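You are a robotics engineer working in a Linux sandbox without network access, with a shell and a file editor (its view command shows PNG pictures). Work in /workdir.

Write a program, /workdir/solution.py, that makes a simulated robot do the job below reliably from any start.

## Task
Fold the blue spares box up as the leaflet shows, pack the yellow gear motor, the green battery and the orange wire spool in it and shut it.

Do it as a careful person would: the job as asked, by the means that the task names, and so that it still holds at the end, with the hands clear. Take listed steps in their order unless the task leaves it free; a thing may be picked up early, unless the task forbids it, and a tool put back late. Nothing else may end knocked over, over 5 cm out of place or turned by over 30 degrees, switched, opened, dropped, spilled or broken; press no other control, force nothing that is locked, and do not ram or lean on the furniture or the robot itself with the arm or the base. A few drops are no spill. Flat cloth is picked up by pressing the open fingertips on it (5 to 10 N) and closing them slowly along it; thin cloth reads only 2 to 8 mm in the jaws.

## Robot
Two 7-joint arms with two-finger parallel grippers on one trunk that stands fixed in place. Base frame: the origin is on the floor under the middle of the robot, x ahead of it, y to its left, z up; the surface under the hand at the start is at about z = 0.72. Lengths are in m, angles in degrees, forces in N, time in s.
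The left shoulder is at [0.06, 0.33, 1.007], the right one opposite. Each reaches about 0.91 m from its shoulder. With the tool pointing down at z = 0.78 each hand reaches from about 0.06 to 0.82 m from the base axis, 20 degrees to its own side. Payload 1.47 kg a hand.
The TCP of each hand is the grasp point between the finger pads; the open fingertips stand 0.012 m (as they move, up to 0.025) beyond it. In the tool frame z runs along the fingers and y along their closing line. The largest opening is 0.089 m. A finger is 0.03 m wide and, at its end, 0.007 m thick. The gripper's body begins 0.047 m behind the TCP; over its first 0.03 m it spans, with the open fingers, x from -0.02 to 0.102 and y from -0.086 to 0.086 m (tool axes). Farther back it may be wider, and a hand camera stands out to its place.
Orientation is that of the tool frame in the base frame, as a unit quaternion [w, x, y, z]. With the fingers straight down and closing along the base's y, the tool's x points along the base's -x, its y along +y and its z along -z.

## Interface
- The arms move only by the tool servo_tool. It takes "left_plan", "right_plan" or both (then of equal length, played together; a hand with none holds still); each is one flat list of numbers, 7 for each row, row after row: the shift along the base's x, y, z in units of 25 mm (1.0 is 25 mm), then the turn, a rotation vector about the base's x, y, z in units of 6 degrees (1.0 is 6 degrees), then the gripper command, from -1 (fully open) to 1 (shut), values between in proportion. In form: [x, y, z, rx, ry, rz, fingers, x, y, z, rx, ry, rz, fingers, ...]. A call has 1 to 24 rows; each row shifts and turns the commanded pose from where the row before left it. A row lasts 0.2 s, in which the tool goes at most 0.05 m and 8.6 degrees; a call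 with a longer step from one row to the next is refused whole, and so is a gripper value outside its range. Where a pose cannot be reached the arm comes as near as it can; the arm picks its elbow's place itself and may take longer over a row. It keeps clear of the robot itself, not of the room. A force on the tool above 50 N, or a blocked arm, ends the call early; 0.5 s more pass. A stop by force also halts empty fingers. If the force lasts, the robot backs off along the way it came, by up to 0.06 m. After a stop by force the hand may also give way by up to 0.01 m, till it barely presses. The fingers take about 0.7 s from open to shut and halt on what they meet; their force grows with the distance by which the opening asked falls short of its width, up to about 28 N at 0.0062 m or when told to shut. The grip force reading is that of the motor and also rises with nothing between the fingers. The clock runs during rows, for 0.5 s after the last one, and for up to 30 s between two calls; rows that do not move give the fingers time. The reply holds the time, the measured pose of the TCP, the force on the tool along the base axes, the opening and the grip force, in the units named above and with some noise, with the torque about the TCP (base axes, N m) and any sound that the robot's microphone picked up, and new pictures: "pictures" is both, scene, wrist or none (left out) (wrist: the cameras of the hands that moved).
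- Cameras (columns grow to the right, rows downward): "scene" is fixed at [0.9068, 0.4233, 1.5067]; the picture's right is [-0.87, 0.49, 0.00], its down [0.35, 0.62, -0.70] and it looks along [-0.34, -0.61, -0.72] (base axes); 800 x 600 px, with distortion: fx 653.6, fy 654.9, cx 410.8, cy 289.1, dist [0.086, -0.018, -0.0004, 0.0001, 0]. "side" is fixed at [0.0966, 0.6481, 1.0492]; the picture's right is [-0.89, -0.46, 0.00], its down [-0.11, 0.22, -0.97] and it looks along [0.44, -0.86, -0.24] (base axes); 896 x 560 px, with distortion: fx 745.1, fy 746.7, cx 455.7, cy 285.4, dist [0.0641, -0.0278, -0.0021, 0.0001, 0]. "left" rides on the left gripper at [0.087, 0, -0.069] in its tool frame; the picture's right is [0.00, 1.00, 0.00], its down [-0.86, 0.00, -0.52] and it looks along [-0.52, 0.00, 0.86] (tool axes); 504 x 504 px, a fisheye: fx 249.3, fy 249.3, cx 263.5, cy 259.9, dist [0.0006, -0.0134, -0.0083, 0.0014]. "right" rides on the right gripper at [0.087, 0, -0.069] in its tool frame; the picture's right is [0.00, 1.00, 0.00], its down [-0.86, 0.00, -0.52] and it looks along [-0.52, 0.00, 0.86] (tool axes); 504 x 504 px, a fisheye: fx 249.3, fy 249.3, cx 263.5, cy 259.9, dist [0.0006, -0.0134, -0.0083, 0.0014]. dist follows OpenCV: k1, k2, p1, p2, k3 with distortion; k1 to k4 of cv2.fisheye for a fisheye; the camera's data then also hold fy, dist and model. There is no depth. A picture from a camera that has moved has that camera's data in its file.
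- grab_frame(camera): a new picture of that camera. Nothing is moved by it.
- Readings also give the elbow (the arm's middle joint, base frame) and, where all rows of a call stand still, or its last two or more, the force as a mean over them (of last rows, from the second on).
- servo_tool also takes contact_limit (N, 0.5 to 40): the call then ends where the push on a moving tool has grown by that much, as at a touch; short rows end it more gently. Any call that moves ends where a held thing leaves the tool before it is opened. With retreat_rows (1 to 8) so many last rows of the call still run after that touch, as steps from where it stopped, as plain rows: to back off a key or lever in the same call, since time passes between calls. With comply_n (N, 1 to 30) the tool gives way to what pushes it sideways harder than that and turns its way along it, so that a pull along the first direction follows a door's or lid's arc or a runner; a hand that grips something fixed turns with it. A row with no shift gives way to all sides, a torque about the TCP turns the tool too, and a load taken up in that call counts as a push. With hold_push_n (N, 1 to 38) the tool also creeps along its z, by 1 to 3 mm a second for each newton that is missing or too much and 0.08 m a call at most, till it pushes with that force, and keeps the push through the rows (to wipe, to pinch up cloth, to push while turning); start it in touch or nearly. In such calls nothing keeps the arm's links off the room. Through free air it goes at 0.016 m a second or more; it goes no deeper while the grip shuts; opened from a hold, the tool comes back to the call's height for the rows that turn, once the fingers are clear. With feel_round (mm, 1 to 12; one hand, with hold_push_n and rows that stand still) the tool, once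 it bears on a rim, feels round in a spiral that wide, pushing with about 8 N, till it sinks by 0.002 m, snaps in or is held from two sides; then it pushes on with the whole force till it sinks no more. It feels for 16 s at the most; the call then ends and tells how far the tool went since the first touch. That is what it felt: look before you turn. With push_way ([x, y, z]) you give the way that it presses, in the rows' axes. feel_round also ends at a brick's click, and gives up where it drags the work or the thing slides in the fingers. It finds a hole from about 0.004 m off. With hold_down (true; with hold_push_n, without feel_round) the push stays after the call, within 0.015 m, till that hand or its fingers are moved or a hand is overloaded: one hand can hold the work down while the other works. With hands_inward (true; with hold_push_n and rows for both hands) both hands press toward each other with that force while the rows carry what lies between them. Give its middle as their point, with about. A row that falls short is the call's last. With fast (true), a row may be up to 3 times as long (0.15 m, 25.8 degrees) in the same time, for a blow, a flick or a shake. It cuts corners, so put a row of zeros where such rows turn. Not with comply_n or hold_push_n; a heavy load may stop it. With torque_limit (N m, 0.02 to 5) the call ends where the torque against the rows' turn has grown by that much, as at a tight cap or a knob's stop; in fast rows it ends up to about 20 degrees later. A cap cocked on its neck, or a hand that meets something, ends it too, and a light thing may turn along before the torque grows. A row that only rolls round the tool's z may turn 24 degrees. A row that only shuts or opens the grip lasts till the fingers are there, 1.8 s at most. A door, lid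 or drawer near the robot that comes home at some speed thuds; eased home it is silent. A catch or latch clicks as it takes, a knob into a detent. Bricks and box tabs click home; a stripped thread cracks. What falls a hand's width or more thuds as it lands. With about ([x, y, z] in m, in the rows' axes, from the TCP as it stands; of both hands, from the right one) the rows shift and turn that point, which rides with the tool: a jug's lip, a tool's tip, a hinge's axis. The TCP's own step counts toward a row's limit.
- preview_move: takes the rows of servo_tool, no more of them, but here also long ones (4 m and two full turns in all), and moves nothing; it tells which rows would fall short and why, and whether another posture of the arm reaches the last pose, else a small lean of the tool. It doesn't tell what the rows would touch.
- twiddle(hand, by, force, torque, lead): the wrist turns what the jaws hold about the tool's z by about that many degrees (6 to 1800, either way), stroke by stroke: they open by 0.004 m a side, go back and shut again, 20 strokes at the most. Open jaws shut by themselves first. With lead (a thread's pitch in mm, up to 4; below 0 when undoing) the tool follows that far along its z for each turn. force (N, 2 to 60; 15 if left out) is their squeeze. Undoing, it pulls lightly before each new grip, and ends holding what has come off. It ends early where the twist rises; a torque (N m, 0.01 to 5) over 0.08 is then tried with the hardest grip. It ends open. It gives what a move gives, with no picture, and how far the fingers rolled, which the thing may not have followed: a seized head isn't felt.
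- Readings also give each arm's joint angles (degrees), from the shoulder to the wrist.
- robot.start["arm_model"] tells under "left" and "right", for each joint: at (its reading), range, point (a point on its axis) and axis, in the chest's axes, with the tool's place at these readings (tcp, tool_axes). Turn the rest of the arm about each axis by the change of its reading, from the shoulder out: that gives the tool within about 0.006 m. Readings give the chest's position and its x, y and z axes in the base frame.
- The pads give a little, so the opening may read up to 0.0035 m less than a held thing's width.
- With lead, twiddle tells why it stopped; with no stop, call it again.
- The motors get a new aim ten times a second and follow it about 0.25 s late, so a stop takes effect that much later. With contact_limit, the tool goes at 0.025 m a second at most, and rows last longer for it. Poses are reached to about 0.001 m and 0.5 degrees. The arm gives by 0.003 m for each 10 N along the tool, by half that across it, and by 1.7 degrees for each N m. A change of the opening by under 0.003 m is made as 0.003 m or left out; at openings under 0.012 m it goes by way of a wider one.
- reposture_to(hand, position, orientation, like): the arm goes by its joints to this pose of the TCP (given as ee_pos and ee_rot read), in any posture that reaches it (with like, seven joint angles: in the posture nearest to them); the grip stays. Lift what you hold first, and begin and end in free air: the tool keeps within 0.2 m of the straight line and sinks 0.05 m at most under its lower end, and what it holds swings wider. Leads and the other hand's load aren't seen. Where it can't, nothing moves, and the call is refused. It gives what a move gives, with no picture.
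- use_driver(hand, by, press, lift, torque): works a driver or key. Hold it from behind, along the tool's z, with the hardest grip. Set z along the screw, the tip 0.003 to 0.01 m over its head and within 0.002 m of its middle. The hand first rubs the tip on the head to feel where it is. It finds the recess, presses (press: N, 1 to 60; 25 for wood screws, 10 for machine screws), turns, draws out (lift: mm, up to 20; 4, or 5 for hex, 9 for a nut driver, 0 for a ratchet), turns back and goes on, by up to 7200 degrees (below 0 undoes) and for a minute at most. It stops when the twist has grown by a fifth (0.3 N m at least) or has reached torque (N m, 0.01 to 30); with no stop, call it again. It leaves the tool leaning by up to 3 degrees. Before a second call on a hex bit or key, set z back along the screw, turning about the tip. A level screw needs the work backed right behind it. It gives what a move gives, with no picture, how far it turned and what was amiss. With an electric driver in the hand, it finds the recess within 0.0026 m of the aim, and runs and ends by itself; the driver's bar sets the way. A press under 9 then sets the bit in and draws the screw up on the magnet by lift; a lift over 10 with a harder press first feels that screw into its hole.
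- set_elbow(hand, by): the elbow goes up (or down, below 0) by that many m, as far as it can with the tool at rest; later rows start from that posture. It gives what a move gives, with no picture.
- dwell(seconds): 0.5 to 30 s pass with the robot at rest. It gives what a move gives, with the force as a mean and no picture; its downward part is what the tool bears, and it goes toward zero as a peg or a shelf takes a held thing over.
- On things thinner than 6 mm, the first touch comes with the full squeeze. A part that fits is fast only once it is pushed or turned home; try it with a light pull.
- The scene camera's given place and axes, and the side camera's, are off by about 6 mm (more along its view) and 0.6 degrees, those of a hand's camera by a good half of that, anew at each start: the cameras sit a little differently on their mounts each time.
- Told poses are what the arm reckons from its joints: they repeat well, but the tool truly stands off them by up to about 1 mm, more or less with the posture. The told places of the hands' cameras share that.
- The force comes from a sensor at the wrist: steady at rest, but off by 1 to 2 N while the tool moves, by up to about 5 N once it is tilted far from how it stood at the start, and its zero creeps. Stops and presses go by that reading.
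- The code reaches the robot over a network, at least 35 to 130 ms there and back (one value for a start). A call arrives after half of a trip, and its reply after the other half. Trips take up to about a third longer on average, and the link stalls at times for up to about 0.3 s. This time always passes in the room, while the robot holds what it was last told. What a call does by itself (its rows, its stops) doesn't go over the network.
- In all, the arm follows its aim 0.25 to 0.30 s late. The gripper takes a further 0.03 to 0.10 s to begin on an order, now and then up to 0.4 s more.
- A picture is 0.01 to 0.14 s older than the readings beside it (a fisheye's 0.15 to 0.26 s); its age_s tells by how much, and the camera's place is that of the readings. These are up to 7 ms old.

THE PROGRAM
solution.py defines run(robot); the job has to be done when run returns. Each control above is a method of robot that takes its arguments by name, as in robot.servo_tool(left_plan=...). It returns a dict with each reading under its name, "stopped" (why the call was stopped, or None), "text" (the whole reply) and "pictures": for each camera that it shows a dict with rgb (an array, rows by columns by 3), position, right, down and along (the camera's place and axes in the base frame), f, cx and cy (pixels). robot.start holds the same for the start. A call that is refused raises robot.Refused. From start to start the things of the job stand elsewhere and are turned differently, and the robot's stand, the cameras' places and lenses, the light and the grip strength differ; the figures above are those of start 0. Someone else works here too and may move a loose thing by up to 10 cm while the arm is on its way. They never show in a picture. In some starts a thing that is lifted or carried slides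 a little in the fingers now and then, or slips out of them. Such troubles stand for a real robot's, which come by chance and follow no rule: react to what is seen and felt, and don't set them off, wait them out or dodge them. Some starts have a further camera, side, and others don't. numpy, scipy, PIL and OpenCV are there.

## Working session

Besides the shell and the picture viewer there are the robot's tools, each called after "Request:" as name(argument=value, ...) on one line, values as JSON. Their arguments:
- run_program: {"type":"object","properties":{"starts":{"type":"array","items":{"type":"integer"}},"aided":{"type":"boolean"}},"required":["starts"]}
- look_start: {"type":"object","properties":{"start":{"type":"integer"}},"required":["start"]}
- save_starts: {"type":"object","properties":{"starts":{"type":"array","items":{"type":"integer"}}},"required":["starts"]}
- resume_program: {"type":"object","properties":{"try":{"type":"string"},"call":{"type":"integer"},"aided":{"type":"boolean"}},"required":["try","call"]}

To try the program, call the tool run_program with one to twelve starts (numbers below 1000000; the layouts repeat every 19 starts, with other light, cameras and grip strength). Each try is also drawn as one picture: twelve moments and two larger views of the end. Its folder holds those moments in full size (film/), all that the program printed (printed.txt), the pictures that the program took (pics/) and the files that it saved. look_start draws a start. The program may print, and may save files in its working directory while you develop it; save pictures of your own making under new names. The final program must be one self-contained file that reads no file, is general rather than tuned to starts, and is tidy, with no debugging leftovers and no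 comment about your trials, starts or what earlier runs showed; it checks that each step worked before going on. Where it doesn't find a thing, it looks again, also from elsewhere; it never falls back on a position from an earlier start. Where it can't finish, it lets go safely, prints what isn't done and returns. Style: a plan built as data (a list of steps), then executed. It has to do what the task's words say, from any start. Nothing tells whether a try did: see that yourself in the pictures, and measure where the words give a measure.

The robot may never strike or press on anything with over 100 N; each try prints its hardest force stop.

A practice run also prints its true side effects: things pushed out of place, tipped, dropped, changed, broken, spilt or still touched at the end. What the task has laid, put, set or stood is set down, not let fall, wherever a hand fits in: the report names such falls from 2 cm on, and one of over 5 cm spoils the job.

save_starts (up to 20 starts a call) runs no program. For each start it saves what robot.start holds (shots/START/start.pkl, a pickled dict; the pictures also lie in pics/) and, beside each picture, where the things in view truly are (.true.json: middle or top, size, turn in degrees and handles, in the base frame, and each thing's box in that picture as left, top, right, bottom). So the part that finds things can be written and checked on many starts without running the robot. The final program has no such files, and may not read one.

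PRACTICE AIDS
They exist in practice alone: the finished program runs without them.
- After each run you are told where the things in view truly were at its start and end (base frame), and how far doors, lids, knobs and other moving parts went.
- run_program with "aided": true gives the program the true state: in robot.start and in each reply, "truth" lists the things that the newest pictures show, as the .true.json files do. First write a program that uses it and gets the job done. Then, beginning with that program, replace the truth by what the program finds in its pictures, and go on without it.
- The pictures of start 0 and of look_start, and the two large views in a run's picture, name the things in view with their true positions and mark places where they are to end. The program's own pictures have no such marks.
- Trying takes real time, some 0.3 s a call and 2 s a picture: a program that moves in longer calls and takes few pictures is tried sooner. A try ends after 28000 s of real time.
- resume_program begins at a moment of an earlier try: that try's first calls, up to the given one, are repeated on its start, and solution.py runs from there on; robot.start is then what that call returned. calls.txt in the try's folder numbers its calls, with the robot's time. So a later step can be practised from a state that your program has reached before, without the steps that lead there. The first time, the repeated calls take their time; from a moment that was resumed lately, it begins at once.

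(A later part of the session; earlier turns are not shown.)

Request:
run_program(starts=[56,55,51,61,60,43,44,45,46,47,48,49], aided=true)

```text
start 56: the program ran to its end; ended at 1479 s after 846 calls; force stops 0; side effects: none; picture: runs/061_start56/film.png
truly, at the start (base frame, m): blue spares box middle [0.394, 0.276, 0.721], turned -44.0 degrees; yellow gear motor middle [0.267, 0.053, 0.735], turned -22.0 degrees; blue spares box inside top [0.396, 0.277, 0.723], turned -44.0 degrees; green battery middle [0.346, 0.019, 0.733], turned -112.0 degrees; orange wire spool middle [0.427, -0.014, 0.738], turned -112.0 degrees; picking tray middle [0.348, 0.018, 0.724], turned -112.0 degrees; blue spares box left back ear middle [0.379, 0.405, 0.721], turned to 0.0 degrees (shut 90.0, open 0.0); blue spares box left lid wing middle [0.442, 0.456, 0.721], turned to 0.0 degrees (shut 90.0, open 0.0); box leaflet middle [0.676, 0.106, 0.853], turned -96.0 degrees; blue spares box left side middle [0.321, 0.347, 0.721], turned to 0.0 degrees (shut 90.0, open 0.0); blue spares box back wall middle [0.452, 0.335, 0.721], turned to -0.0 degrees (shut 90.0, open 0.0); blue spares box lid middle [0.506, 0.39, 0.721], turned to -0.0 degrees (shut 90.0, open 0.0); blue spares box right front ear middle [0.409, 0.145, 0.721], turned to -0.0 degrees (shut 90.0, open 0.0); blue spares box lid flap middle [0.557, 0.442, 0.721], turned to 0.0 degrees (shut 90.0, open 0.0); blue spares box left front ear middle [0.263, 0.287, 0.721], turned to -0.0 degrees (shut 90.0, open 0.0); blue spares box right side middle [0.467, 0.204, 0.721], turned to 0.0 degrees (shut 90.0, open 0.0)
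truly, at the end (base frame, m): blue spares box middle [0.485, 0.293, 0.721], turned 12.0 degrees; yellow gear motor middle [0.437, 0.285, 0.734], turned 12.0 degrees; blue spares box inside top [0.484, 0.294, 0.723], turned 12.0 degrees; green battery middle [0.533, 0.306, 0.732], turned -77.0 degrees; orange wire spool middle [0.485, 0.295, 0.737], turned -41.0 degrees; picking tray middle [0.348, 0.018, 0.724], turned -112.0 degrees; blue spares box left front ear middle [0.442, 0.224, 0.742], turned to 89.5 degrees (shut 90.0, open 0.0); blue spares box wall top middle [0.497, 0.235, 0.763], turned to 81.5 degrees (shut 90.0, open 0.0); box leaflet middle [0.688, 0.102, 0.853], turned -99.0 degrees; blue spares box back wall middle [0.472, 0.354, 0.742], turned to 87.3 degrees (shut 90.0, open 0.0); blue spares box front wall middle [0.498, 0.232, 0.742], turned to 89.3 degrees (shut 90.0, open 0.0); blue spares box inner wall middle [0.496, 0.239, 0.743], turned to 97.4 degrees (shut 90.0, open 0.0); blue spares box left back ear middle [0.416, 0.337, 0.742], turned to 90.8 degrees (shut 90.0, open 0.0); blue spares box right back ear middle [0.53, 0.361, 0.742], turned to 90.7 degrees (shut 90.0, open 0.0); blue spares box lid flap middle [0.495, 0.244, 0.74], turned to 83.5 degrees (shut 90.0, open 0.0); blue spares box left side middle [0.405, 0.276, 0.742], turned to 90.3 degrees (shut 90.0, open 0.0)
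truly, parts that move: blue spares box left back ear turns from 90 (shut) to 0 (open) degrees: 0 at the start, -64.1 to 161.5 on the way, 90.8 at the end; blue spares box left lid wing turns from 90 (shut) to 0 (open) degrees: 0 at the start, 0 to 158.6 on the way, 93.9 at the end; blue spares box left side turns from 90 (shut) to 0 (open) degrees: 0 at the start, 0 to 156.3 on the way, 90.3 at the end; blue spares box back wall turns from 90 (shut) to 0 (open) degrees: -0 at the start, -0.2 to 90.9 on the way, 87.3 at the end; blue spares box lid turns from 90 (shut) to 0 (open) degrees: -0 at the start, -3.3 to 96 on the way, 96 at the end; blue spares box right front ear turns from 90 (shut) to 0 (open) degrees: -0 at the start, -56 to 153.5 on the way, 89.5 at the end; blue spares box lid flap turns from 90 (shut) to 0 (open) degrees: 0 at the start, 0 to 99.4 on the way, 83.5 at the end; blue spares box left front ear turns from 90 (shut) to 0 (open) degrees: -0 at the start, -64.1 to 152.8 on the way, 89.5 at the end

start 55: the program ran to its end; ended at 1338 s after 773 calls; force stops 0; side effects: none; picture: runs/061_start55/film.png
truly, at the start (base frame, m): blue spares box middle [0.452, 0.123, 0.721], turned 111.0 degrees; yellow gear motor middle [0.353, -0.284, 0.735], turned 70.0 degrees; blue spares box inside top [0.45, 0.122, 0.723], turned 111.0 degrees; green battery middle [0.385, -0.204, 0.733], turned -20.0 degrees; orange wire spool middle [0.415, -0.123, 0.738], turned -20.0 degrees; blue spares box front wall middle [0.529, 0.152, 0.721], turned to -0.0 degrees (shut 90.0, open 0.0); blue spares box wall top middle [0.551, 0.161, 0.721], turned to -0.0 degrees (shut 90.0, open 0.0); blue spares box inner wall middle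 [0.573, 0.169, 0.721], turned to 0.0 degrees (shut 90.0, open 0.0); blue spares box left side middle [0.488, 0.027, 0.721], turned to 0.0 degrees (shut 90.0, open 0.0); blue spares box left front ear middle [0.567, 0.058, 0.721], turned to -0.0 degrees (shut 90.0, open 0.0); blue spares box right side middle [0.416, 0.218, 0.721], turned to 0.0 degrees (shut 90.0, open 0.0); blue spares box back wall middle [0.375, 0.094, 0.721], turned to -0.0 degrees (shut 90.0, open 0.0); blue spares box right front ear middle [0.494, 0.248, 0.721], turned to -0.0 degrees (shut 90.0, open 0.0); picking tray middle [0.385, -0.202, 0.724], turned -20.0 degrees; blue spares box left back ear middle [0.412, -0.001, 0.721], turned to 0.0 degrees (shut 90.0, open 0.0); blue spares box right back ear middle [0.34, 0.189, 0.721], turned to 0.0 degrees (shut 90.0, open 0.0)
truly, at the end (base frame, m): blue spares box middle [0.503, 0.036, 0.721], turned 21.0 degrees; yellow gear motor middle [0.457, 0.021, 0.734], turned 22.0 degrees; blue spares box inside top [0.502, 0.038, 0.723], turned 21.0 degrees; green battery middle [0.548, 0.056, 0.732], turned -69.0 degrees; orange wire spool middle [0.503, 0.038, 0.737], turned -29.0 degrees; picking tray middle [0.385, -0.202, 0.724], turned -20.0 degrees; blue spares box left front ear middle [0.472, -0.038, 0.742], turned to 89.5 degrees (shut 90.0, open 0.0); blue spares box wall top middle [0.524, -0.019, 0.763], turned to 81.6 degrees (shut 90.0, open 0.0); blue spares box front wall middle [0.525, -0.022, 0.742], turned to 89.3 degrees (shut 90.0, open 0.0); blue spares box inner wall middle [0.522, -0.015, 0.743], turned to 97.4 degrees (shut 90.0, open 0.0); blue spares box left side middle [0.427, 0.007, 0.742], turned to 90.3 degrees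 (shut 90.0, open 0.0); blue spares box lid flap middle [0.521, -0.011, 0.74], turned to 83.4 degrees (shut 90.0, open 0.0); blue spares box left lid wing middle [0.43, 0.014, 0.744], turned to 91.7 degrees (shut 90.0, open 0.0); blue spares box lid middle [0.501, 0.043, 0.759], turned to 96.1 degrees (shut 90.0, open 0.0); blue spares box right front ear middle [0.576, 0.001, 0.742], turned to 89.5 degrees (shut 90.0, open 0.0); blue spares box left back ear middle [0.428, 0.07, 0.742], turned to 90.5 degrees (shut 90.0, open 0.0)
truly, parts that move: blue spares box front wall turns from 90 (shut) to 0 (open) degrees: -0 at the start, -0 to 91.3 on the way, 89.3 at the end; blue spares box wall top turns from 90 (shut) to 0 (open) degrees: -0 at the start, -0.7 to 98.4 on the way, 81.6 at the end; blue spares box inner wall turns from 90 (shut) to 0 (open) degrees: 0 at the start, -0.5 to 108.2 on the way, 97.4 at the end; blue spares box left side turns from 90 (shut) to 0 (open) degrees: 0 at the start, 0 to 150.8 on the way, 90.3 at the end; blue spares box left front ear turns from 90 (shut) to 0 (open) degrees: -0 at the start, -45.6 to 155.1 on the way, 89.5 at the end; blue spares box right side turns from 90 (shut) to 0 (open) degrees: 0 at the start, 0 to 151.8 on the way, 90.3 at the end; blue spares box back wall turns from 90 (shut) to 0 (open) degrees: -0 at the start, -0.1 to 90.8 on the way, 87.3 at the end; blue spares box right front ear turns from 90 (shut) to 0 (open) degrees: -0 at the start, -49.7 to 151.7 on the way, 89.5 at the end

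start 51: the program ran to its end; ended at 1382 s after 767 calls; force stops 0; side effects: none; picture: runs/061_start51/film.png
truly, at the start (base frame, m): blue spares box middle [0.499, 0.235, 0.721], turned -60.0 degrees; yellow gear motor middle [0.489, -0.038, 0.735], turned -111.0 degrees; blue spares box inside top [0.501, 0.236, 0.723], turned -60.0 degrees; green battery middle [0.457, -0.118, 0.733], turned 159.0 degrees; orange wire spool middle [0.426, -0.199, 0.738], turned 159.0 degrees; picking tray middle [0.456, -0.12, 0.724], turned 159.0 degrees; blue spares box front wall middle [0.428, 0.194, 0.721], turned to -0.0 degrees (shut 90.0, open 0.0); blue spares box left front ear middle [0.375, 0.281, 0.721], turned to -0.0 degrees (shut 90.0, open 0.0); blue spares box wall top middle [0.408, 0.182, 0.721], turned to -0.0 degrees (shut 90.0, open 0.0); blue spares box inner wall middle [0.387, 0.17, 0.721], turned to 0.0 degrees (shut 90.0, open 0.0); blue spares box left side middle [0.448, 0.324, 0.721], turned to 0.0 degrees (shut 90.0, open 0.0); blue spares box right front ear middle [0.478, 0.105, 0.721], turned to -0.0 degrees (shut 90.0, open 0.0); blue spares box right side middle [0.551, 0.147, 0.721], turned to 0.0 degrees (shut 90.0, open 0.0); blue spares box back wall middle [0.57, 0.277, 0.721], turned to -0.0 degrees (shut 90.0, open 0.0); blue spares box left back ear middle [0.518, 0.365, 0.721], turned to 0.0 degrees (shut 90.0, open 0.0); blue spares box right back ear middle [0.621, 0.189, 0.721], turned to 0.0 degrees (shut 90.0, open 0.0)
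truly, at the end (base frame, m): blue spares box middle [0.467, 0.289, 0.721], turned -151.0 degrees; yellow gear motor middle [0.512, 0.311, 0.734], turned -150.0 degrees; blue spares box inside top [0.468, 0.287, 0.723], turned -151.0 degrees; green battery middle [0.424, 0.262, 0.732], turned 120.0 degrees; orange wire spool middle [0.468, 0.287, 0.737], turned 161.0 degrees; picking tray middle [0.456, -0.12, 0.724], turned 159.0 degrees; blue spares box wall top middle [0.439, 0.34, 0.763], turned to 83.0 degrees (shut 90.0, open 0.0); blue spares box left front ear middle [0.487, 0.367, 0.742], turned to 89.5 degrees (shut 90.0, open 0.0); blue spares box front wall middle [0.437, 0.342, 0.742], turned to 89.3 degrees (shut 90.0, open 0.0); blue spares box inner wall middle [0.441, 0.336, 0.743], turned to 95.9 degrees (shut 90.0, open 0.0); blue spares box lid flap middle [0.443, 0.332, 0.74], turned to 83.4 degrees (shut 90.0, open 0.0); blue spares box right front ear middle [0.39, 0.312, 0.742], turned to 89.5 degrees (shut 90.0, open 0.0); blue spares box left side middle [0.538, 0.328, 0.742], turned to 90.2 degrees (shut 90.0, open 0.0); blue spares box left lid wing middle [0.537, 0.321, 0.744], turned to 92.6 degrees (shut 90.0, open 0.0); blue spares box lid middle [0.471, 0.282, 0.759], turned to 96.0 degrees (shut 90.0, open 0.0); blue spares box right back ear middle [0.445, 0.21, 0.742], turned to 90.8 degrees (shut 90.0, open 0.0)
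truly, parts that move: blue spares box front wall turns from 90 (shut) to 0 (open) degrees: -0 at the start, -0 to 91.2 on the way, 89.3 at the end; blue spares box left front ear turns from 90 (shut) to 0 (open) degrees: -0 at the start, -49.1 to 150.2 on the way, 89.5 at the end; blue spares box wall top turns from 90 (shut) to 0 (open) degrees: -0 at the start, -0.6 to 98.3 on the way, 83 at the end; blue spares box inner wall turns from 90 (shut) to 0 (open) degrees: 0 at the start, -0.3 to 106.8 on the way, 95.9 at the end; blue spares box left side turns from 90 (shut) to 0 (open) degrees: 0 at the start, 0 to 151.7 on the way, 90.2 at the end; blue spares box right front ear turns from 90 (shut) to 0 (open) degrees: -0 at the start, -51.3 to 151.3 on the way, 89.5 at the end; blue spares box right side turns from 90 (shut) to 0 (open) degrees: 0 at the start, 0 to 152.4 on the way, 90.2 at the end; blue spares box back wall turns from 90 (shut) to 0 (open) degrees: -0 at the start, -0.1 to 90.8 on the way, 87.3 at the end

start 61: the program ran to its end; ended at 1237 s after 707 calls; force stops 0; side effects: none; picture: runs/061_start61/film.png
truly, at the start (base frame, m): blue spares box middle [0.489, 0.028, 0.721], turned 43.0 degrees; yellow gear motor middle [0.61, -0.225, 0.735], turned -180.0 degrees; blue spares box inside top [0.488, 0.03, 0.723], turned 43.0 degrees; green battery middle [0.524, -0.223, 0.733], turned 90.0 degrees; orange wire spool middle [0.437, -0.224, 0.738], turned 90.0 degrees; blue spares box left back ear middle [0.359, 0.017, 0.721], turned to 0.0 degrees (shut 90.0, open 0.0); blue spares box back wall middle [0.433, 0.088, 0.721], turned to -0.0 degrees (shut 90.0, open 0.0); blue spares box left lid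 wing middle [0.311, 0.082, 0.721], turned to 0.0 degrees (shut 90.0, open 0.0); blue spares box lid middle [0.38, 0.144, 0.721], turned to -0.0 degrees (shut 90.0, open 0.0); blue spares box left side middle [0.415, -0.042, 0.721], turned to 0.0 degrees (shut 90.0, open 0.0); picking tray middle [0.522, -0.223, 0.724], turned 90.0 degrees; blue spares box lid flap middle [0.33, 0.197, 0.721], turned to 0.0 degrees (shut 90.0, open 0.0); blue spares box right back ear middle [0.507, 0.158, 0.721], turned to 0.0 degrees (shut 90.0, open 0.0); blue spares box left front ear middle [0.473, -0.103, 0.721], turned to -0.0 degrees (shut 90.0, open 0.0); blue spares box right lid wing middle [0.445, 0.209, 0.721], turned to 0.0 degrees (shut 90.0, open 0.0); blue spares box front wall middle [0.546, -0.031, 0.721], turned to -0.0 degrees (shut 90.0, open 0.0)
truly, at the end (base frame, m): blue spares box middle [0.537, 0.073, 0.721], turned 27.0 degrees; yellow gear motor middle [0.494, 0.054, 0.734], turned -152.0 degrees; blue spares box inside top [0.536, 0.075, 0.723], turned 27.0 degrees; green battery middle [0.582, 0.098, 0.732], turned 118.0 degrees; orange wire spool middle [0.537, 0.075, 0.737], turned 88.0 degrees; picking tray middle [0.522, -0.223, 0.724], turned 90.0 degrees; blue spares box left front ear middle [0.514, -0.004, 0.742], turned to 89.5 degrees (shut 90.0, open 0.0); blue spares box left side middle [0.465, 0.036, 0.742], turned to 89.9 degrees (shut 90.0, open 0.0); blue spares box wall top middle [0.564, 0.022, 0.763], turned to 82.1 degrees (shut 90.0, open 0.0); blue spares box left lid wing middle [0.467, 0.043, 0.744], turned to 91.7 degrees (shut 90.0, open 0.0); blue spares box front wall middle [0.566, 0.019, 0.742], turned to 89.3 degrees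 (shut 90.0, open 0.0); blue spares box inner wall middle [0.562, 0.025, 0.743], turned to 96.8 degrees (shut 90.0, open 0.0); blue spares box lid flap middle [0.56, 0.029, 0.74], turned to 84.0 degrees (shut 90.0, open 0.0); blue spares box lid middle [0.534, 0.079, 0.759], turned to 95.6 degrees (shut 90.0, open 0.0); blue spares box left back ear middle [0.459, 0.097, 0.742], turned to 92.8 degrees (shut 90.0, open 0.0); blue spares box right front ear middle [0.614, 0.047, 0.742], turned to 89.5 degrees (shut 90.0, open 0.0)
truly, parts that move: blue spares box left back ear turns from 90 (shut) to 0 (open) degrees: 0 at the start, -44.7 to 165.2 on the way, 92.8 at the end; blue spares box back wall turns from 90 (shut) to 0 (open) degrees: -0 at the start, -0 to 90.9 on the way, 87.8 at the end; blue spares box left lid wing turns from 90 (shut) to 0 (open) degrees: 0 at the start, 0 to 155.1 on the way, 91.7 at the end; blue spares box lid turns from 90 (shut) to 0 (open) degrees: -0 at the start, -1.6 to 95.6 on the way, 95.6 at the end; blue spares box left side turns from 90 (shut) to 0 (open) degrees: 0 at the start, 0 to 150.5 on the way, 89.9 at the end; blue spares box lid flap turns from 90 (shut) to 0 (open) degrees: 0 at the start, 0 to 97.8 on the way, 84 at the end; blue spares box right back ear turns from 90 (shut) to 0 (open) degrees: 0 at the start, -62.8 to 163.6 on the way, 94 at the end; blue spares box left front ear turns from 90 (shut) to 0 (open) degrees: -0 at the start, -44.7 to 149.9 on the way, 89.5 at the end

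start 60: the program ran to its end; ended at 1280 s after 728 calls; force stops 0; side effects: none; picture: runs/061_start60/film.png
truly, at the start (base frame, m): blue spares box middle [0.444, 0.013, 0.721], turned -54.0 degrees; yellow gear motor middle [0.548, -0.174, 0.735], turned -103.0 degrees; blue spares box inside top [0.445, 0.014, 0.723], turned -54.0 degrees; green battery middle [0.526, -0.257, 0.733], turned 167.0 degrees; orange wire spool middle [0.506, -0.341, 0.738], turned 167.0 degrees; blue spares box back wall middle [0.51, 0.062, 0.721], turned to -0.0 degrees (shut 90.0, open 0.0); blue spares box lid middle [0.572, 0.107, 0.721], turned to -0.0 degrees (shut 90.0, open 0.0); blue spares box left lid wing middle [0.52, 0.183, 0.721], turned to 0.0 degrees (shut 90.0, open 0.0); blue spares box left back ear middle [0.449, 0.143, 0.721], turned to 0.0 degrees (shut 90.0, open 0.0); blue spares box right lid wing middle [0.629, 0.034, 0.721], turned to 0.0 degrees (shut 90.0, open 0.0); blue spares box right back ear middle [0.57, -0.021, 0.721], turned to 0.0 degrees (shut 90.0, open 0.0); blue spares box lid flap middle [0.631, 0.15, 0.721], turned to 0.0 degrees (shut 90.0, open 0.0); picking tray middle [0.526, -0.259, 0.724], turned 167.0 degrees; blue spares box left side middle [0.383, 0.096, 0.721], turned to 0.0 degrees (shut 90.0, open 0.0); blue spares box right side middle [0.504, -0.069, 0.721], turned to 0.0 degrees (shut 90.0, open 0.0); blue spares box front wall middle [0.377, -0.035, 0.721], turned to -0.0 degrees (shut 90.0, open 0.0)
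truly, at the end (base frame, m): blue spares box middle [0.568, 0.02, 0.721], turned 22.0 degrees; yellow gear motor middle [0.523, 0.004, 0.734], turned -158.0 degrees; blue spares box inside top [0.568, 0.021, 0.723], turned 22.0 degrees; green battery middle [0.612, 0.04, 0.732], turned 112.0 degrees; orange wire spool middle [0.568, 0.022, 0.737], turned 158.0 degrees; picking tray middle [0.526, -0.259, 0.724], turned 167.0 degrees; blue spares box left front ear middle [0.538, -0.055, 0.742], turned to 89.5 degrees (shut 90.0, open 0.0); blue spares box left side middle [0.493, -0.011, 0.742], turned to 90.1 degrees (shut 90.0, open 0.0); blue spares box wall top middle [0.59, -0.035, 0.763], turned to 82.8 degrees (shut 90.0, open 0.0); blue spares box left lid wing middle [0.496, -0.004, 0.744], turned to 92.0 degrees (shut 90.0, open 0.0); blue spares box front wall middle [0.592, -0.038, 0.742], turned to 89.3 degrees (shut 90.0, open 0.0); blue spares box inner wall middle [0.589, -0.031, 0.743], turned to 96.2 degrees (shut 90.0, open 0.0); blue spares box lid flap middle [0.587, -0.027, 0.74], turned to 83.9 degrees (shut 90.0, open 0.0); blue spares box lid middle [0.566, 0.026, 0.759], turned to 95.7 degrees (shut 90.0, open 0.0); blue spares box left back ear middle [0.493, 0.051, 0.742], turned to 93.1 degrees (shut 90.0, open 0.0); blue spares box right front ear middle [0.642, -0.014, 0.742], turned to 89.5 degrees (shut 90.0, open 0.0)
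truly, parts that move: blue spares box back wall turns from 90 (shut) to 0 (open) degrees: -0 at the start, -0 to 91.1 on the way, 87.6 at the end; blue spares box lid turns from 90 (shut) to 0 (open) degrees: -0 at the start, -3.3 to 95.7 on the way, 95.7 at the end; blue spares box left lid wing turns from 90 (shut) to 0 (open) degrees: 0 at the start, 0 to 155.7 on the way, 92 at the end; blue spares box left back ear turns from 90 (shut) to 0 (open) degrees: 0 at the start, -42.2 to 163.5 on the way, 93.1 at the end; blue spares box right lid wing turns from 90 (shut) to 0 (open) degrees: 0 at the start, 0 to 155.4 on the way, 91.8 at the end; blue spares box right back ear turns from 90 (shut) to 0 (open) degrees: 0 at the start, -68.1 to 165.1 on the way, 91.8 at the end; blue spares box lid flap turns from 90 (shut) to 0 (open) degrees: 0 at the start, 0 to 107.8 on the way, 83.9 at the end; blue spares box left side turns from 90 (shut) to 0 (open) degrees: 0 at the start, 0 to 149.9 on the way, 90.1 at the end

start 43: the program ran to its end; ended at 1251 s after 729 calls; force stops 0; side effects: none; picture: runs/061_start43/film.png
truly, at the start (base frame, m): blue spares box middle [0.508, 0.16, 0.721], turned -107.0 degrees; yellow gear motor middle [0.516, -0.081, 0.735], turned -12.0 degrees; blue spares box inside top [0.51, 0.16, 0.723], turned -107.0 degrees; green battery middle [0.6, -0.1, 0.733], turned -102.0 degrees; orange wire spool middle [0.685, -0.118, 0.738], turned -102.0 degrees; blue spares box front wall middle [0.429, 0.184, 0.721], turned to -0.0 degrees (shut 90.0, open 0.0); blue spares box wall top middle [0.406, 0.191, 0.721], turned to -0.0 degrees (shut 90.0, open 0.0); blue spares box inner wall middle [0.384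, 0.198, 0.721], turned to 0.0 degrees (shut 90.0, open 0.0); blue spares box left front ear middle [0.457, 0.282, 0.721], turned to -0.0 degrees (shut 90.0, open 0.0); blue spares box right front ear middle [0.398, 0.087, 0.721], turned to -0.0 degrees (shut 90.0, open 0.0); blue spares box left side middle [0.538, 0.258, 0.721], turned to 0.0 degrees (shut 90.0, open 0.0); blue spares box right side middle [0.478, 0.062, 0.721], turned to 0.0 degrees (shut 90.0, open 0.0); blue spares box back wall middle [0.587, 0.136, 0.721], turned to -0.0 degrees (shut 90.0, open 0.0); picking tray middle [0.602, -0.101, 0.724], turned -102.0 degrees; blue spares box left back ear middle [0.616, 0.234, 0.721], turned to 0.0 degrees (shut 90.0, open 0.0); blue spares box right back ear middle [0.557, 0.039, 0.721], turned to 0.0 degrees (shut 90.0, open 0.0)
truly, at the end (base frame, m): blue spares box middle [0.601, 0.083, 0.721], turned 29.0 degrees; yellow gear motor middle [0.558, 0.062, 0.734], turned 28.0 degrees; blue spares box inside top [0.601, 0.085, 0.723], turned 29.0 degrees; green battery middle [0.645, 0.109, 0.732], turned -62.0 degrees; orange wire spool middle [0.6, 0.085, 0.737], turned -103.0 degrees; picking tray middle [0.602, -0.101, 0.724], turned -102.0 degrees; blue spares box left front ear middle [0.581, 0.005, 0.742], turned to 89.5 degrees (shut 90.0, open 0.0); blue spares box left side middle [0.53, 0.044, 0.742], turned to 90.4 degrees (shut 90.0, open 0.0); blue spares box left lid wing middle [0.532, 0.051, 0.744], turned to 91.0 degrees (shut 90.0, open 0.0); blue spares box wall top middle [0.63, 0.032, 0.763], turned to 82.8 degrees (shut 90.0, open 0.0); blue spares box front wall middle [0.631, 0.029, 0.742], turned to 89.3 degrees (shut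 90.0, open 0.0); blue spares box inner wall middle [0.628, 0.035, 0.743], turned to 96.1 degrees (shut 90.0, open 0.0); blue spares box lid flap middle [0.625, 0.039, 0.74], turned to 83.5 degrees (shut 90.0, open 0.0); blue spares box left back ear middle [0.523, 0.106, 0.742], turned to 91.1 degrees (shut 90.0, open 0.0); blue spares box lid middle [0.598, 0.089, 0.759], turned to 96.0 degrees (shut 90.0, open 0.0); blue spares box back wall middle [0.571, 0.138, 0.742], turned to 87.3 degrees (shut 90.0, open 0.0)
truly, parts that move: blue spares box front wall turns from 90 (shut) to 0 (open) degrees: -0 at the start, -0 to 91.4 on the way, 89.3 at the end; blue spares box wall top turns from 90 (shut) to 0 (open) degrees: -0 at the start, -0.8 to 98.4 on the way, 82.8 at the end; blue spares box inner wall turns from 90 (shut) to 0 (open) degrees: 0 at the start, -0.5 to 108.2 on the way, 96.1 at the end; blue spares box left front ear turns from 90 (shut) to 0 (open) degrees: -0 at the start, -62.5 to 149.1 on the way, 89.5 at the end; blue spares box right front ear turns from 90 (shut) to 0 (open) degrees: -0 at the start, -46.1 to 153.6 on the way, 89.5 at the end; blue spares box left side turns from 90 (shut) to 0 (open) degrees: 0 at the start, 0 to 155.6 on the way, 90.4 at the end; blue spares box right side turns from 90 (shut) to 0 (open) degrees: 0 at the start, 0 to 150.8 on the way, 90.2 at the end; blue spares box back wall turns from 90 (shut) to 0 (open) degrees: -0 at the start, -0 to 91 on the way, 87.3 at the end

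start 44: the program ran to its end; ended at 1298 s after 761 calls; force stops 0; side effects: none; picture: runs/061_start44/film.png
truly, at the start (base frame, m): blue spares box middle [0.527, 0.143, 0.721], turned -60.0 degrees; yellow gear motor middle [0.677, -0.087, 0.735], turned -113.0 degrees; blue spares box inside top [0.528, 0.144, 0.723], turned -60.0 degrees; green battery middle [0.642, -0.166, 0.733], turned 157.0 degrees; orange wire spool middle [0.609, -0.246, 0.738], turned 157.0 degrees; blue spares box left front ear middle [0.403, 0.189, 0.721], turned to -0.0 degrees (shut 90.0, open 0.0); blue spares box front wall middle [0.456, 0.101, 0.721], turned to -0.0 degrees (shut 90.0, open 0.0); blue spares box wall top middle [0.435, 0.089, 0.721], turned to -0.0 degrees (shut 90.0, open 0.0); blue spares box inner wall middle [0.415, 0.078, 0.721], turned to 0.0 degrees (shut 90.0, open 0.0); blue spares box left side middle [0.476, 0.231, 0.721], turned to 0.0 degrees (shut 90.0, open 0.0); blue spares box left back ear middle [0.546, 0.272, 0.721], turned to 0.0 degrees (shut 90.0, open 0.0); blue spares box right front ear middle [0.505, 0.012, 0.721], turned to -0.0 degrees (shut 90.0, open 0.0); blue spares box back wall middle [0.598, 0.184, 0.721], turned to -0.0 degrees (shut 90.0, open 0.0); blue spares box right side middle [0.578, 0.054, 0.721], turned to 0.0 degrees (shut 90.0, open 0.0); blue spares box right back ear middle [0.649, 0.095, 0.721], turned to 0.0 degrees (shut 90.0, open 0.0); blue spares box left lid wing middle [0.621, 0.303, 0.721], turned to 0.0 degrees (shut 90.0, open 0.0)
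truly, at the end (base frame, m): blue spares box middle [0.498, -0.056, 0.721], turned -3.0 degrees; yellow gear motor middle [0.45, -0.052, 0.734], turned 177.0 degrees; blue spares box inside top [0.498, -0.054, 0.723], turned -3.0 degrees; green battery middle [0.548, -0.058, 0.732], turned 87.0 degrees; orange wire spool middle [0.5, -0.056, 0.737], turned 155.0 degrees; blue spares box wall top middle [0.495, -0.115, 0.763], turned to 83.4 degrees (shut 90.0, open 0.0); blue spares box left front ear middle [0.439, -0.111, 0.742], turned to 89.5 degrees (shut 90.0, open 0.0); blue spares box front wall middle [0.494, -0.118, 0.742], turned to 89.3 degrees (shut 90.0, open 0.0); blue spares box inner wall middle [0.495, -0.111, 0.743], turned to 95.6 degrees (shut 90.0, open 0.0); blue spares box lid flap middle [0.495, -0.106, 0.74], turned to 83.4 degrees (shut 90.0, open 0.0); blue spares box right front ear middle [0.55, -0.117, 0.742], turned to 89.5 degrees (shut 90.0, open 0.0); blue spares box lid middle [0.498, -0.049, 0.759], turned to 96.1 degrees (shut 90.0, open 0.0); blue spares box left side middle [0.417, -0.052, 0.742], turned to 90.2 degrees (shut 90.0, open 0.0); blue spares box left lid wing middle [0.422, -0.047, 0.744], turned to 92.1 degrees (shut 90.0, open 0.0); picking tray middle [0.641, -0.168, 0.724], turned 157.0 degrees; blue spares box right side middle [0.579, -0.061, 0.742], turned to 90.4 degrees (shut 90.0, open 0.0)
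truly, parts that move: blue spares box left front ear turns from 90 (shut) to 0 (open) degrees: -0 at the start, -48.1 to 151 on the way, 89.5 at the end; blue spares box front wall turns from 90 (shut) to 0 (open) degrees: -0 at the start, -0 to 91.4 on the way, 89.3 at the end; blue spares box wall top turns from 90 (shut) to 0 (open) degrees: -0 at the start, -0.8 to 98.4 on the way, 83.4 at the end; blue spares box inner wall turns from 90 (shut) to 0 (open) degrees: 0 at the start, -0.5 to 107.9 on the way, 95.6 at the end; blue spares box left side turns from 90 (shut) to 0 (open) degrees: 0 at the start, 0 to 151.4 on the way, 90.2 at the end; blue spares box left back ear turns from 90 (shut) to 0 (open) degrees: 0 at the start, -48 to 160.9 on the way, 90.4 at the end; blue spares box right front ear turns from 90 (shut) to 0 (open) degrees: -0 at the start, -56.2 to 151.6 on the way, 89.5 at the end; blue spares box back wall turns from 90 (shut) to 0 (open) degrees: -0 at the start, -0.3 to 90.8 on the way, 87.3 at the end

start 45: the program ran to its end; ended at 1338 s after 776 calls; force stops 0; side effects: none; picture: runs/061_start45/film.png
truly, at the start (base frame, m): blue spares box middle [0.462, 0.052, 0.721], turned 26.0 degrees; yellow gear motor middle [0.567, -0.24, 0.735], turned 160.0 degrees; blue spares box inside top [0.461, 0.054, 0.723], turned 26.0 degrees; green battery middle [0.487, -0.209, 0.733], turned 70.0 degrees; orange wire spool middle [0.405, -0.18, 0.738], turned 70.0 degrees; blue spares box back wall middle [0.426, 0.127, 0.721], turned to -0.0 degrees (shut 90.0, open 0.0); blue spares box right back ear middle [0.518, 0.17, 0.721], turned to 0.0 degrees (shut 90.0, open 0.0); blue spares box lid middle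 [0.393, 0.196, 0.721], turned to -0.0 degrees (shut 90.0, open 0.0); blue spares box right side middle [0.554, 0.097, 0.721], turned to 0.0 degrees (shut 90.0, open 0.0); blue spares box right lid wing middle [0.474, 0.238, 0.721], turned to 0.0 degrees (shut 90.0, open 0.0); blue spares box left back ear middle [0.335, 0.082, 0.721], turned to 0.0 degrees (shut 90.0, open 0.0); blue spares box left side middle [0.37, 0.008, 0.721], turned to 0.0 degrees (shut 90.0, open 0.0); blue spares box left lid wing middle [0.309, 0.158, 0.721], turned to 0.0 degrees (shut 90.0, open 0.0); blue spares box front wall middle [0.497, -0.022, 0.721], turned to -0.0 degrees (shut 90.0, open 0.0); blue spares box lid flap middle [0.361, 0.261, 0.721], turned to 0.0 degrees (shut 90.0, open 0.0); blue spares box right front ear middle [0.59, 0.021, 0.721], turned to -0.0 degrees (shut 90.0, open 0.0)
truly, at the end (base frame, m): blue spares box middle [0.502, 0.126, 0.721], turned -5.0 degrees; yellow gear motor middle [0.453, 0.133, 0.734], turned 176.0 degrees; blue spares box inside top [0.502, 0.128, 0.723], turned -5.0 degrees; green battery middle [0.552, 0.123, 0.732], turned 85.0 degrees; orange wire spool middle [0.503, 0.128, 0.737], turned 96.0 degrees; picking tray middle [0.485, -0.209, 0.724], turned 70.0 degrees; blue spares box wall top middle [0.497, 0.068, 0.763], turned to 84.0 degrees (shut 90.0, open 0.0); blue spares box left front ear middle [0.441, 0.073, 0.742], turned to 89.5 degrees (shut 90.0, open 0.0); blue spares box front wall middle [0.496, 0.064, 0.742], turned to 89.3 degrees (shut 90.0, open 0.0); blue spares box inner wall middle [0.497, 0.071, 0.743], turned to 95.0 degrees (shut 90.0, open 0.0); blue spares box lid flap middle [0.497, 0.076,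 0.74], turned to 83.4 degrees (shut 90.0, open 0.0); blue spares box right front ear middle [0.552, 0.063, 0.742], turned to 89.5 degrees (shut 90.0, open 0.0); blue spares box lid middle [0.502, 0.133, 0.759], turned to 96.0 degrees (shut 90.0, open 0.0); blue spares box left side middle [0.421, 0.133, 0.742], turned to 90.5 degrees (shut 90.0, open 0.0); blue spares box left lid wing middle [0.426, 0.138, 0.744], turned to 93.0 degrees (shut 90.0, open 0.0); blue spares box right side middle [0.583, 0.119, 0.742], turned to 90.5 degrees (shut 90.0, open 0.0)
truly, parts that move: blue spares box back wall turns from 90 (shut) to 0 (open) degrees: -0 at the start, -0.1 to 90.9 on the way, 87.3 at the end; blue spares box right back ear turns from 90 (shut) to 0 (open) degrees: 0 at the start, -68.1 to 161.7 on the way, 93.4 at the end; blue spares box lid turns from 90 (shut) to 0 (open) degrees: -0 at the start, -3.5 to 96 on the way, 96 at the end; blue spares box right side turns from 90 (shut) to 0 (open) degrees: 0 at the start, 0 to 157.4 on the way, 90.5 at the end; blue spares box right lid wing turns from 90 (shut) to 0 (open) degrees: 0 at the start, 0 to 155.9 on the way, 92.5 at the end; blue spares box left back ear turns from 90 (shut) to 0 (open) degrees: 0 at the start, -68.6 to 164.9 on the way, 91 at the end; blue spares box left side turns from 90 (shut) to 0 (open) degrees: 0 at the start, 0 to 157.6 on the way, 90.5 at the end; blue spares box left lid wing turns from 90 (shut) to 0 (open) degrees: 0 at the start, 0 to 157 on the way, 93 at the end
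pack the orange wire spool: the fingers did not shut on the orange wire spool

start 46: the program ran to its end; ended at 1293 s after 747 calls; force stops 0; side effects: none; picture: runs/061_start46/film.png
truly, at the start (base frame, m): blue spares box middle [0.363, 0.038, 0.721], turned -92.0 degrees; yellow gear motor middle [0.534, -0.153, 0.735], turned -176.0 degrees; blue spares box inside top [0.364, 0.038, 0.723], turned -92.0 degrees; green battery middle [0.448, -0.156, 0.733], turned 94.0 degrees; orange wire spool middle [0.361, -0.162, 0.738], turned 94.0 degrees; blue spares box left back ear middle [0.448, 0.137, 0.721], turned to 0.0 degrees (shut 90.0, open 0.0); blue spares box left side middle [0.367, 0.14, 0.721], turned to 0.0 degrees (shut 90.0, open 0.0); blue spares box left lid wing middle [0.528, 0.124, 0.721], turned to 0.0 degrees (shut 90.0, open 0.0); blue spares box back wall middle [0.445, 0.035, 0.721], turned to -0.0 degrees (shut 90.0, open 0.0); blue spares box lid middle [0.522, 0.032, 0.721], turned to -0.0 degrees (shut 90.0, open 0.0); blue spares box left front ear middle [0.283, 0.143, 0.721], turned to -0.0 degrees (shut 90.0, open 0.0); blue spares box lid flap middle [0.594, 0.029, 0.721], turned to 0.0 degrees (shut 90.0, open 0.0); blue spares box front wall middle [0.281, 0.041, 0.721], turned to -0.0 degrees (shut 90.0, open 0.0); blue spares box right back ear middle [0.441, -0.067, 0.721], turned to 0.0 degrees (shut 90.0, open 0.0); blue spares box right lid wing middle [0.521, -0.06, 0.721], turned to 0.0 degrees (shut 90.0, open 0.0); blue spares box wall top middle [0.257, 0.042, 0.721], turned to -0.0 degrees (shut 90.0, open 0.0)
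truly, at the end (base frame, m): blue spares box middle [0.532, 0.079, 0.721], turned 27.0 degrees; yellow gear motor middle [0.488, 0.058, 0.734], turned -153.0 degrees; blue spares box inside top [0.532, 0.081, 0.723], turned 27.0 degrees; green battery middle [0.576, 0.102, 0.732], turned 117.0 degrees; orange wire spool middle [0.532, 0.082, 0.737], turned 92.0 degrees; picking tray middle [0.446, -0.157, 0.724], turned 94.0 degrees; blue spares box left front ear middle [0.509, 0.002, 0.742], turned to 89.5 degrees (shut 90.0, open 0.0); blue spares box wall top middle [0.559, 0.027, 0.763], turned to 83.2 degrees (shut 90.0, open 0.0); blue spares box left side middle [0.46, 0.043, 0.742], turned to 89.8 degrees (shut 90.0, open 0.0); blue spares box left lid wing middle [0.462, 0.049, 0.744], turned to 91.2 degrees (shut 90.0, open 0.0); blue spares box front wall middle [0.56, 0.024, 0.742], turned to 89.3 degrees (shut 90.0, open 0.0); blue spares box inner wall middle [0.557, 0.03, 0.743], turned to 95.8 degrees (shut 90.0, open 0.0); blue spares box lid flap middle [0.555, 0.034, 0.74], turned to 84.0 degrees (shut 90.0, open 0.0); blue spares box lid middle [0.529, 0.085, 0.759], turned to 95.5 degrees (shut 90.0, open 0.0); blue spares box left back ear middle [0.455, 0.104, 0.742], turned to 92.3 degrees (shut 90.0, open 0.0); blue spares box right front ear middle [0.609, 0.052, 0.742], turned to 89.5 degrees (shut 90.0, open 0.0)
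truly, parts that move: blue spares box left back ear turns from 90 (shut) to 0 (open) degrees: 0 at the start, -45.5 to 164.3 on the way, 92.3 at the end; blue spares box left side turns from 90 (shut) to 0 (open) degrees: 0 at the start, 0 to 150.7 on the way, 89.8 at the end; blue spares box left lid wing turns from 90 (shut) to 0 (open) degrees: 0 at the start, 0 to 154.2 on the way, 91.2 at the end; blue spares box back wall turns from 90 (shut) to 0 (open) degrees: -0 at the start, -0.1 to 91 on the way, 87.8 at the end; blue spares box lid turns from 90 (shut) to 0 (open) degrees: -0 at the start, -1.4 to 95.5 on the way, 95.5 at the end; blue spares box left front ear turns from 90 (shut) to 0 (open) degrees: -0 at the start, -45.5 to 150.4 on the way, 89.5 at the end; blue spares box lid flap turns from 90 (shut) to 0 (open) degrees: 0 at the start, 0 to 99 on the way, 84 at the end; blue spares box front wall turns from 90 (shut) to 0 (open) degrees: -0 at the start, -0 to 91.4 on the way, 89.3 at the end

start 47: the program ran to its end; ended at 1323 s after 758 calls; force stops 0; side effects: none; picture: runs/061_start47/film.png
truly, at the start (base frame, m): blue spares box middle [0.434, 0.119, 0.721], turned 155.0 degrees; yellow gear motor middle [0.473, -0.215, 0.735], turned -52.0 degrees; blue spares box inside top [0.433, 0.118, 0.723], turned 155.0 degrees; green battery middle [0.525, -0.284, 0.733], turned -142.0 degrees; orange wire spool middle [0.578, -0.352, 0.738], turned -142.0 degrees; picking tray middle [0.526, -0.285, 0.724], turned -142.0 degrees; blue spares box back wall middle [0.4, 0.044, 0.721], turned to -0.0 degrees (shut 90.0, open 0.0); blue spares box front wall middle [0.468, 0.194, 0.721], turned to -0.0 degrees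 (shut 90.0, open 0.0); blue spares box left side middle [0.527, 0.077, 0.721], turned to 0.0 degrees (shut 90.0, open 0.0); blue spares box wall top middle [0.478, 0.216, 0.721], turned to -0.0 degrees (shut 90.0, open 0.0); blue spares box left back ear middle [0.493, 0.003, 0.721], turned to 0.0 degrees (shut 90.0, open 0.0); blue spares box right side middle [0.341, 0.161, 0.721], turned to 0.0 degrees (shut 90.0, open 0.0); blue spares box left front ear middle [0.561, 0.153, 0.721], turned to -0.0 degrees (shut 90.0, open 0.0); blue spares box inner wall middle [0.488, 0.237, 0.721], turned to 0.0 degrees (shut 90.0, open 0.0); blue spares box right back ear middle [0.307, 0.087, 0.721], turned to 0.0 degrees (shut 90.0, open 0.0); blue spares box right front ear middle [0.376, 0.238, 0.721], turned to -0.0 degrees (shut 90.0, open 0.0)
truly, at the end (base frame, m): blue spares box middle [0.555, 0.008, 0.721], turned 19.0 degrees; yellow gear motor middle [0.508, -0.006, 0.734], turned 19.0 degrees; blue spares box inside top [0.554, 0.01, 0.723], turned 19.0 degrees; green battery middle [0.6, 0.026, 0.732], turned -71.0 degrees; orange wire spool middle [0.554, 0.011, 0.737], turned -145.0 degrees; picking tray middle [0.526, -0.285, 0.724], turned -142.0 degrees; blue spares box left front ear middle [0.52, -0.065, 0.742], turned to 89.5 degrees (shut 90.0, open 0.0); blue spares box wall top middle [0.573, -0.047, 0.763], turned to 82.0 degrees (shut 90.0, open 0.0); blue spares box left side middle [0.477, -0.018, 0.742], turned to 89.9 degrees (shut 90.0, open 0.0); blue spares box left lid wing middle [0.48, -0.011, 0.744], turned to 92.3 degrees (shut 90.0, open 0.0); blue spares box front wall middle [0.574, -0.05, 0.742], turned to 89.3 degrees (shut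 90.0, open 0.0); blue spares box inner wall middle [0.572, -0.044, 0.743], turned to 96.9 degrees (shut 90.0, open 0.0); blue spares box lid flap middle [0.571, -0.039, 0.74], turned to 83.7 degrees (shut 90.0, open 0.0); blue spares box lid middle [0.552, 0.015, 0.759], turned to 95.8 degrees (shut 90.0, open 0.0); blue spares box right front ear middle [0.626, -0.029, 0.742], turned to 89.5 degrees (shut 90.0, open 0.0); blue spares box left back ear middle [0.481, 0.044, 0.742], turned to 92.3 degrees (shut 90.0, open 0.0)
truly, parts that move: blue spares box back wall turns from 90 (shut) to 0 (open) degrees: -0 at the start, -0.4 to 90.8 on the way, 87.5 at the end; blue spares box front wall turns from 90 (shut) to 0 (open) degrees: -0 at the start, -0 to 91.3 on the way, 89.3 at the end; blue spares box left side turns from 90 (shut) to 0 (open) degrees: 0 at the start, 0 to 157.5 on the way, 89.9 at the end; blue spares box wall top turns from 90 (shut) to 0 (open) degrees: -0 at the start, -0.9 to 97.9 on the way, 82 at the end; blue spares box left back ear turns from 90 (shut) to 0 (open) degrees: 0 at the start, -68.2 to 161.8 on the way, 92.3 at the end; blue spares box right side turns from 90 (shut) to 0 (open) degrees: 0 at the start, 0 to 154.6 on the way, 89.7 at the end; blue spares box left front ear turns from 90 (shut) to 0 (open) degrees: -0 at the start, -68.2 to 151.6 on the way, 89.5 at the end; blue spares box inner wall turns from 90 (shut) to 0 (open) degrees: 0 at the start, -0.5 to 107.4 on the way, 96.9 at the end

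start 48: the program ran to its end; ended at 1416 s after 805 calls; force stops 0; side effects: none; picture: runs/061_start48/film.png
truly, at the start (base frame, m): blue spares box middle [0.562, 0.166, 0.721], turned 47.0 degrees; yellow gear motor middle [0.546, -0.257, 0.735], turned 84.0 degrees; blue spares box inside top [0.561, 0.167, 0.723], turned 47.0 degrees; green battery middle [0.556, -0.171, 0.733], turned -6.0 degrees; orange wire spool middle [0.565, -0.085, 0.738], turned -6.0 degrees; picking tray middle [0.556, -0.169, 0.724], turned -6.0 degrees; blue spares box left lid wing middle [0.381, 0.208, 0.721], turned to 0.0 degrees (shut 90.0, open 0.0); blue spares box lid middle [0.445, 0.274, 0.721], turned to -0.0 degrees (shut 90.0, open 0.0); blue spares box left back ear middle [0.433, 0.147, 0.721], turned to 0.0 degrees (shut 90.0, open 0.0); blue spares box back wall middle [0.502, 0.222, 0.721], turned to -0.0 degrees (shut 90.0, open 0.0); blue spares box lid flap middle [0.392, 0.323, 0.721], turned to 0.0 degrees (shut 90.0, open 0.0); blue spares box left side middle [0.493, 0.091, 0.721], turned to 0.0 degrees (shut 90.0, open 0.0); blue spares box right lid wing middle [0.506, 0.344, 0.721], turned to 0.0 degrees (shut 90.0, open 0.0); blue spares box right back ear middle [0.571, 0.296, 0.721], turned to 0.0 degrees (shut 90.0, open 0.0); blue spares box left front ear middle [0.555, 0.034, 0.721], turned to -0.0 degrees (shut 90.0, open 0.0); blue spares box right side middle [0.632, 0.241, 0.721], turned to 0.0 degrees (shut 90.0, open 0.0)
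truly, at the end (base frame, m): blue spares box middle [0.447, 0.13, 0.721], turned 1.0 degrees; yellow gear motor middle [0.396, 0.132, 0.734], turned -178.0 degrees; blue spares box inside top [0.447, 0.131, 0.723], turned 1.0 degrees; green battery middle [0.495, 0.132, 0.732], turned -89.0 degrees; orange wire spool middle [0.447, 0.133, 0.737], turned -13.0 degrees; picking tray middle [0.556, -0.169, 0.724], turned -6.0 degrees; blue spares box wall top middle [0.448, 0.071, 0.763], turned to 82.6 degrees (shut 90.0, open 0.0); blue spares box front wall middle [0.448, 0.068, 0.742], turned to 89.3 degrees (shut 90.0, open 0.0); blue spares box left front ear middle [0.392, 0.071, 0.742], turned to 89.5 degrees (shut 90.0, open 0.0); blue spares box inner wall middle [0.448, 0.075, 0.743], turned to 96.3 degrees (shut 90.0, open 0.0); blue spares box lid flap middle [0.448, 0.08, 0.74], turned to 83.4 degrees (shut 90.0, open 0.0); blue spares box right front ear middle [0.503, 0.072, 0.742], turned to 89.5 degrees (shut 90.0, open 0.0); blue spares box lid middle [0.447, 0.137, 0.759], turned to 96.0 degrees (shut 90.0, open 0.0); blue spares box left side middle [0.366, 0.129, 0.742], turned to 90.2 degrees (shut 90.0, open 0.0); blue spares box left lid wing middle [0.37, 0.134, 0.744], turned to 91.2 degrees (shut 90.0, open 0.0); blue spares box right side middle [0.528, 0.131, 0.742], turned to 90.2 degrees (shut 90.0, open 0.0)
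truly, parts that move: blue spares box left lid wing turns from 90 (shut) to 0 (open) degrees: 0 at the start, 0 to 154.9 on the way, 91.2 at the end; blue spares box lid turns from 90 (shut) to 0 (open) degrees: -0 at the start, -3.3 to 96 on the way, 96 at the end; blue spares box left back ear turns from 90 (shut) to 0 (open) degrees: 0 at the start, -52.3 to 164.4 on the way, 90.6 at the end; blue spares box back wall turns from 90 (shut) to 0 (open) degrees: -0 at the start, -0 to 90.9 on the way, 87.3 at the end; blue spares box lid flap turns from 90 (shut) to 0 (open) degrees: 0 at the start, 0 to 99 on the way, 83.4 at the end; blue spares box left side turns from 90 (shut) to 0 (open) degrees: 0 at the start, 0 to 152.5 on the way, 90.2 at the end; blue spares box right lid wing turns from 90 (shut) to 0 (open) degrees: 0 at the start, 0 to 157.9 on the way, 93.6 at the end; blue spares box right back ear turns from 90 (shut) to 0 (open) degrees: 0 at the start, -68.9 to 162.6 on the way, 90.8 at the end
pack the yellow gear motor: the right arm was stopped: stopped in row 16 (right hand): the held thing left the tool; the commanded pose is now the measured one

start 49: the program ran to its end; ended at 1264 s after 727 calls; force stops 0; side effects: none; picture: runs/061_start49/film.png
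truly, at the start (base frame, m): blue spares box middle [0.48, -0.029, 0.721], turned -16.0 degrees; yellow gear motor middle [0.617, -0.308, 0.735], turned 180.0 degrees; blue spares box inside top [0.481, -0.027, 0.723], turned -16.0 degrees; green battery middle [0.531, -0.306, 0.733], turned 90.0 degrees; orange wire spool middle [0.444, -0.305, 0.738], turned 90.0 degrees; blue spares box back wall middle [0.503, 0.051, 0.721], turned to -0.0 degrees (shut 90.0, open 0.0); blue spares box left side middle [0.382, -0.001, 0.721], turned to 0.0 degrees (shut 90.0, open 0.0); blue spares box left back ear middle [0.404, 0.077, 0.721], turned to 0.0 degrees (shut 90.0, open 0.0); blue spares box front wall middle [0.458, -0.108, 0.721], turned to -0.0 degrees (shut 90.0, open 0.0); picking tray middle [0.529, -0.306, 0.724], turned 90.0 degrees; blue spares box right side middle [0.579, -0.056, 0.721], turned to 0.0 degrees (shut 90.0, open 0.0); blue spares box wall top middle [0.452, -0.131, 0.721], turned to -0.0 degrees (shut 90.0, open 0.0); blue spares box left front ear middle [0.359, -0.082, 0.721], turned to -0.0 degrees (shut 90.0, open 0.0); blue spares box right back ear middle [0.6, 0.022, 0.721], turned to 0.0 degrees (shut 90.0, open 0.0); blue spares box lid middle [0.523, 0.125, 0.721], turned to -0.0 degrees (shut 90.0, open 0.0); blue spares box inner wall middle [0.445, -0.153, 0.721], turned to 0.0 degrees (shut 90.0, open 0.0)
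truly, at the end (base frame, m): blue spares box middle [0.493, 0.006, 0.721], turned 16.0 degrees; yellow gear motor middle [0.446, -0.003, 0.734], turned 16.0 degrees; blue spares box inside top [0.493, 0.008, 0.723], turned 16.0 degrees; green battery middle [0.541, 0.025, 0.732], turned 105.0 degrees; orange wire spool middle [0.494, 0.011, 0.737], turned 104.0 degrees; picking tray middle [0.529, -0.306, 0.724], turned 90.0 degrees; blue spares box left front ear middle [0.455, -0.065, 0.742], turned to 89.5 degrees (shut 90.0, open 0.0); blue spares box wall top middle [0.509, -0.05, 0.763], turned to 82.0 degrees (shut 90.0, open 0.0); blue spares box front wall middle [0.51, -0.053, 0.742], turned to 89.3 degrees (shut 90.0, open 0.0); blue spares box inner wall middle [0.508, -0.046, 0.743], turned to 96.9 degrees (shut 90.0, open 0.0); blue spares box lid flap middle [0.507, -0.042, 0.74], turned to 83.7 degrees (shut 90.0, open 0.0); blue spares box left side middle [0.415, -0.016, 0.742], turned to 90.3 degrees (shut 90.0, open 0.0); blue spares box left lid wing middle [0.418, -0.009, 0.744], turned to 91.9 degrees (shut 90.0, open 0.0); blue spares box right front ear middle [0.562, -0.035, 0.742], turned to 89.5 degrees (shut 90.0, open 0.0); blue spares box lid middle [0.491, 0.013, 0.759], turned to 95.9 degrees (shut 90.0, open 0.0); blue spares box left back ear middle [0.422, 0.046, 0.742], turned to 92.0 degrees (shut 90.0, open 0.0)
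truly, parts that move: blue spares box back wall turns from 90 (shut) to 0 (open) degrees: -0 at the start, -0 to 91 on the way, 87.5 at the end; blue spares box left side turns from 90 (shut) to 0 (open) degrees: 0 at the start, 0 to 152.3 on the way, 90.3 at the end; blue spares box left back ear turns from 90 (shut) to 0 (open) degrees: 0 at the start, -51.4 to 162.2 on the way, 92 at the end; blue spares box front wall turns from 90 (shut) to 0 (open) degrees: -0 at the start, -0 to 91.4 on the way, 89.3 at the end; blue spares box right side turns from 90 (shut) to 0 (open) degrees: 0 at the start, 0 to 157.6 on the way, 90.5 at the end; blue spares box wall top turns from 90 (shut) to 0 (open) degrees: -0 at the start, -0.9 to 98.3 on the way, 82 at the end; blue spares box left front ear turns from 90 (shut) to 0 (open) degrees: -0 at the start, -51.4 to 152.8 on the way, 89.5 at the end; blue spares box right back ear turns from 90 (shut) to 0 (open) degrees: 0 at the start, -68.7 to 164.1 on the way, 90.7 at the end
pack the yellow gear motor: the fingers do not go round the yellow gear motor
```

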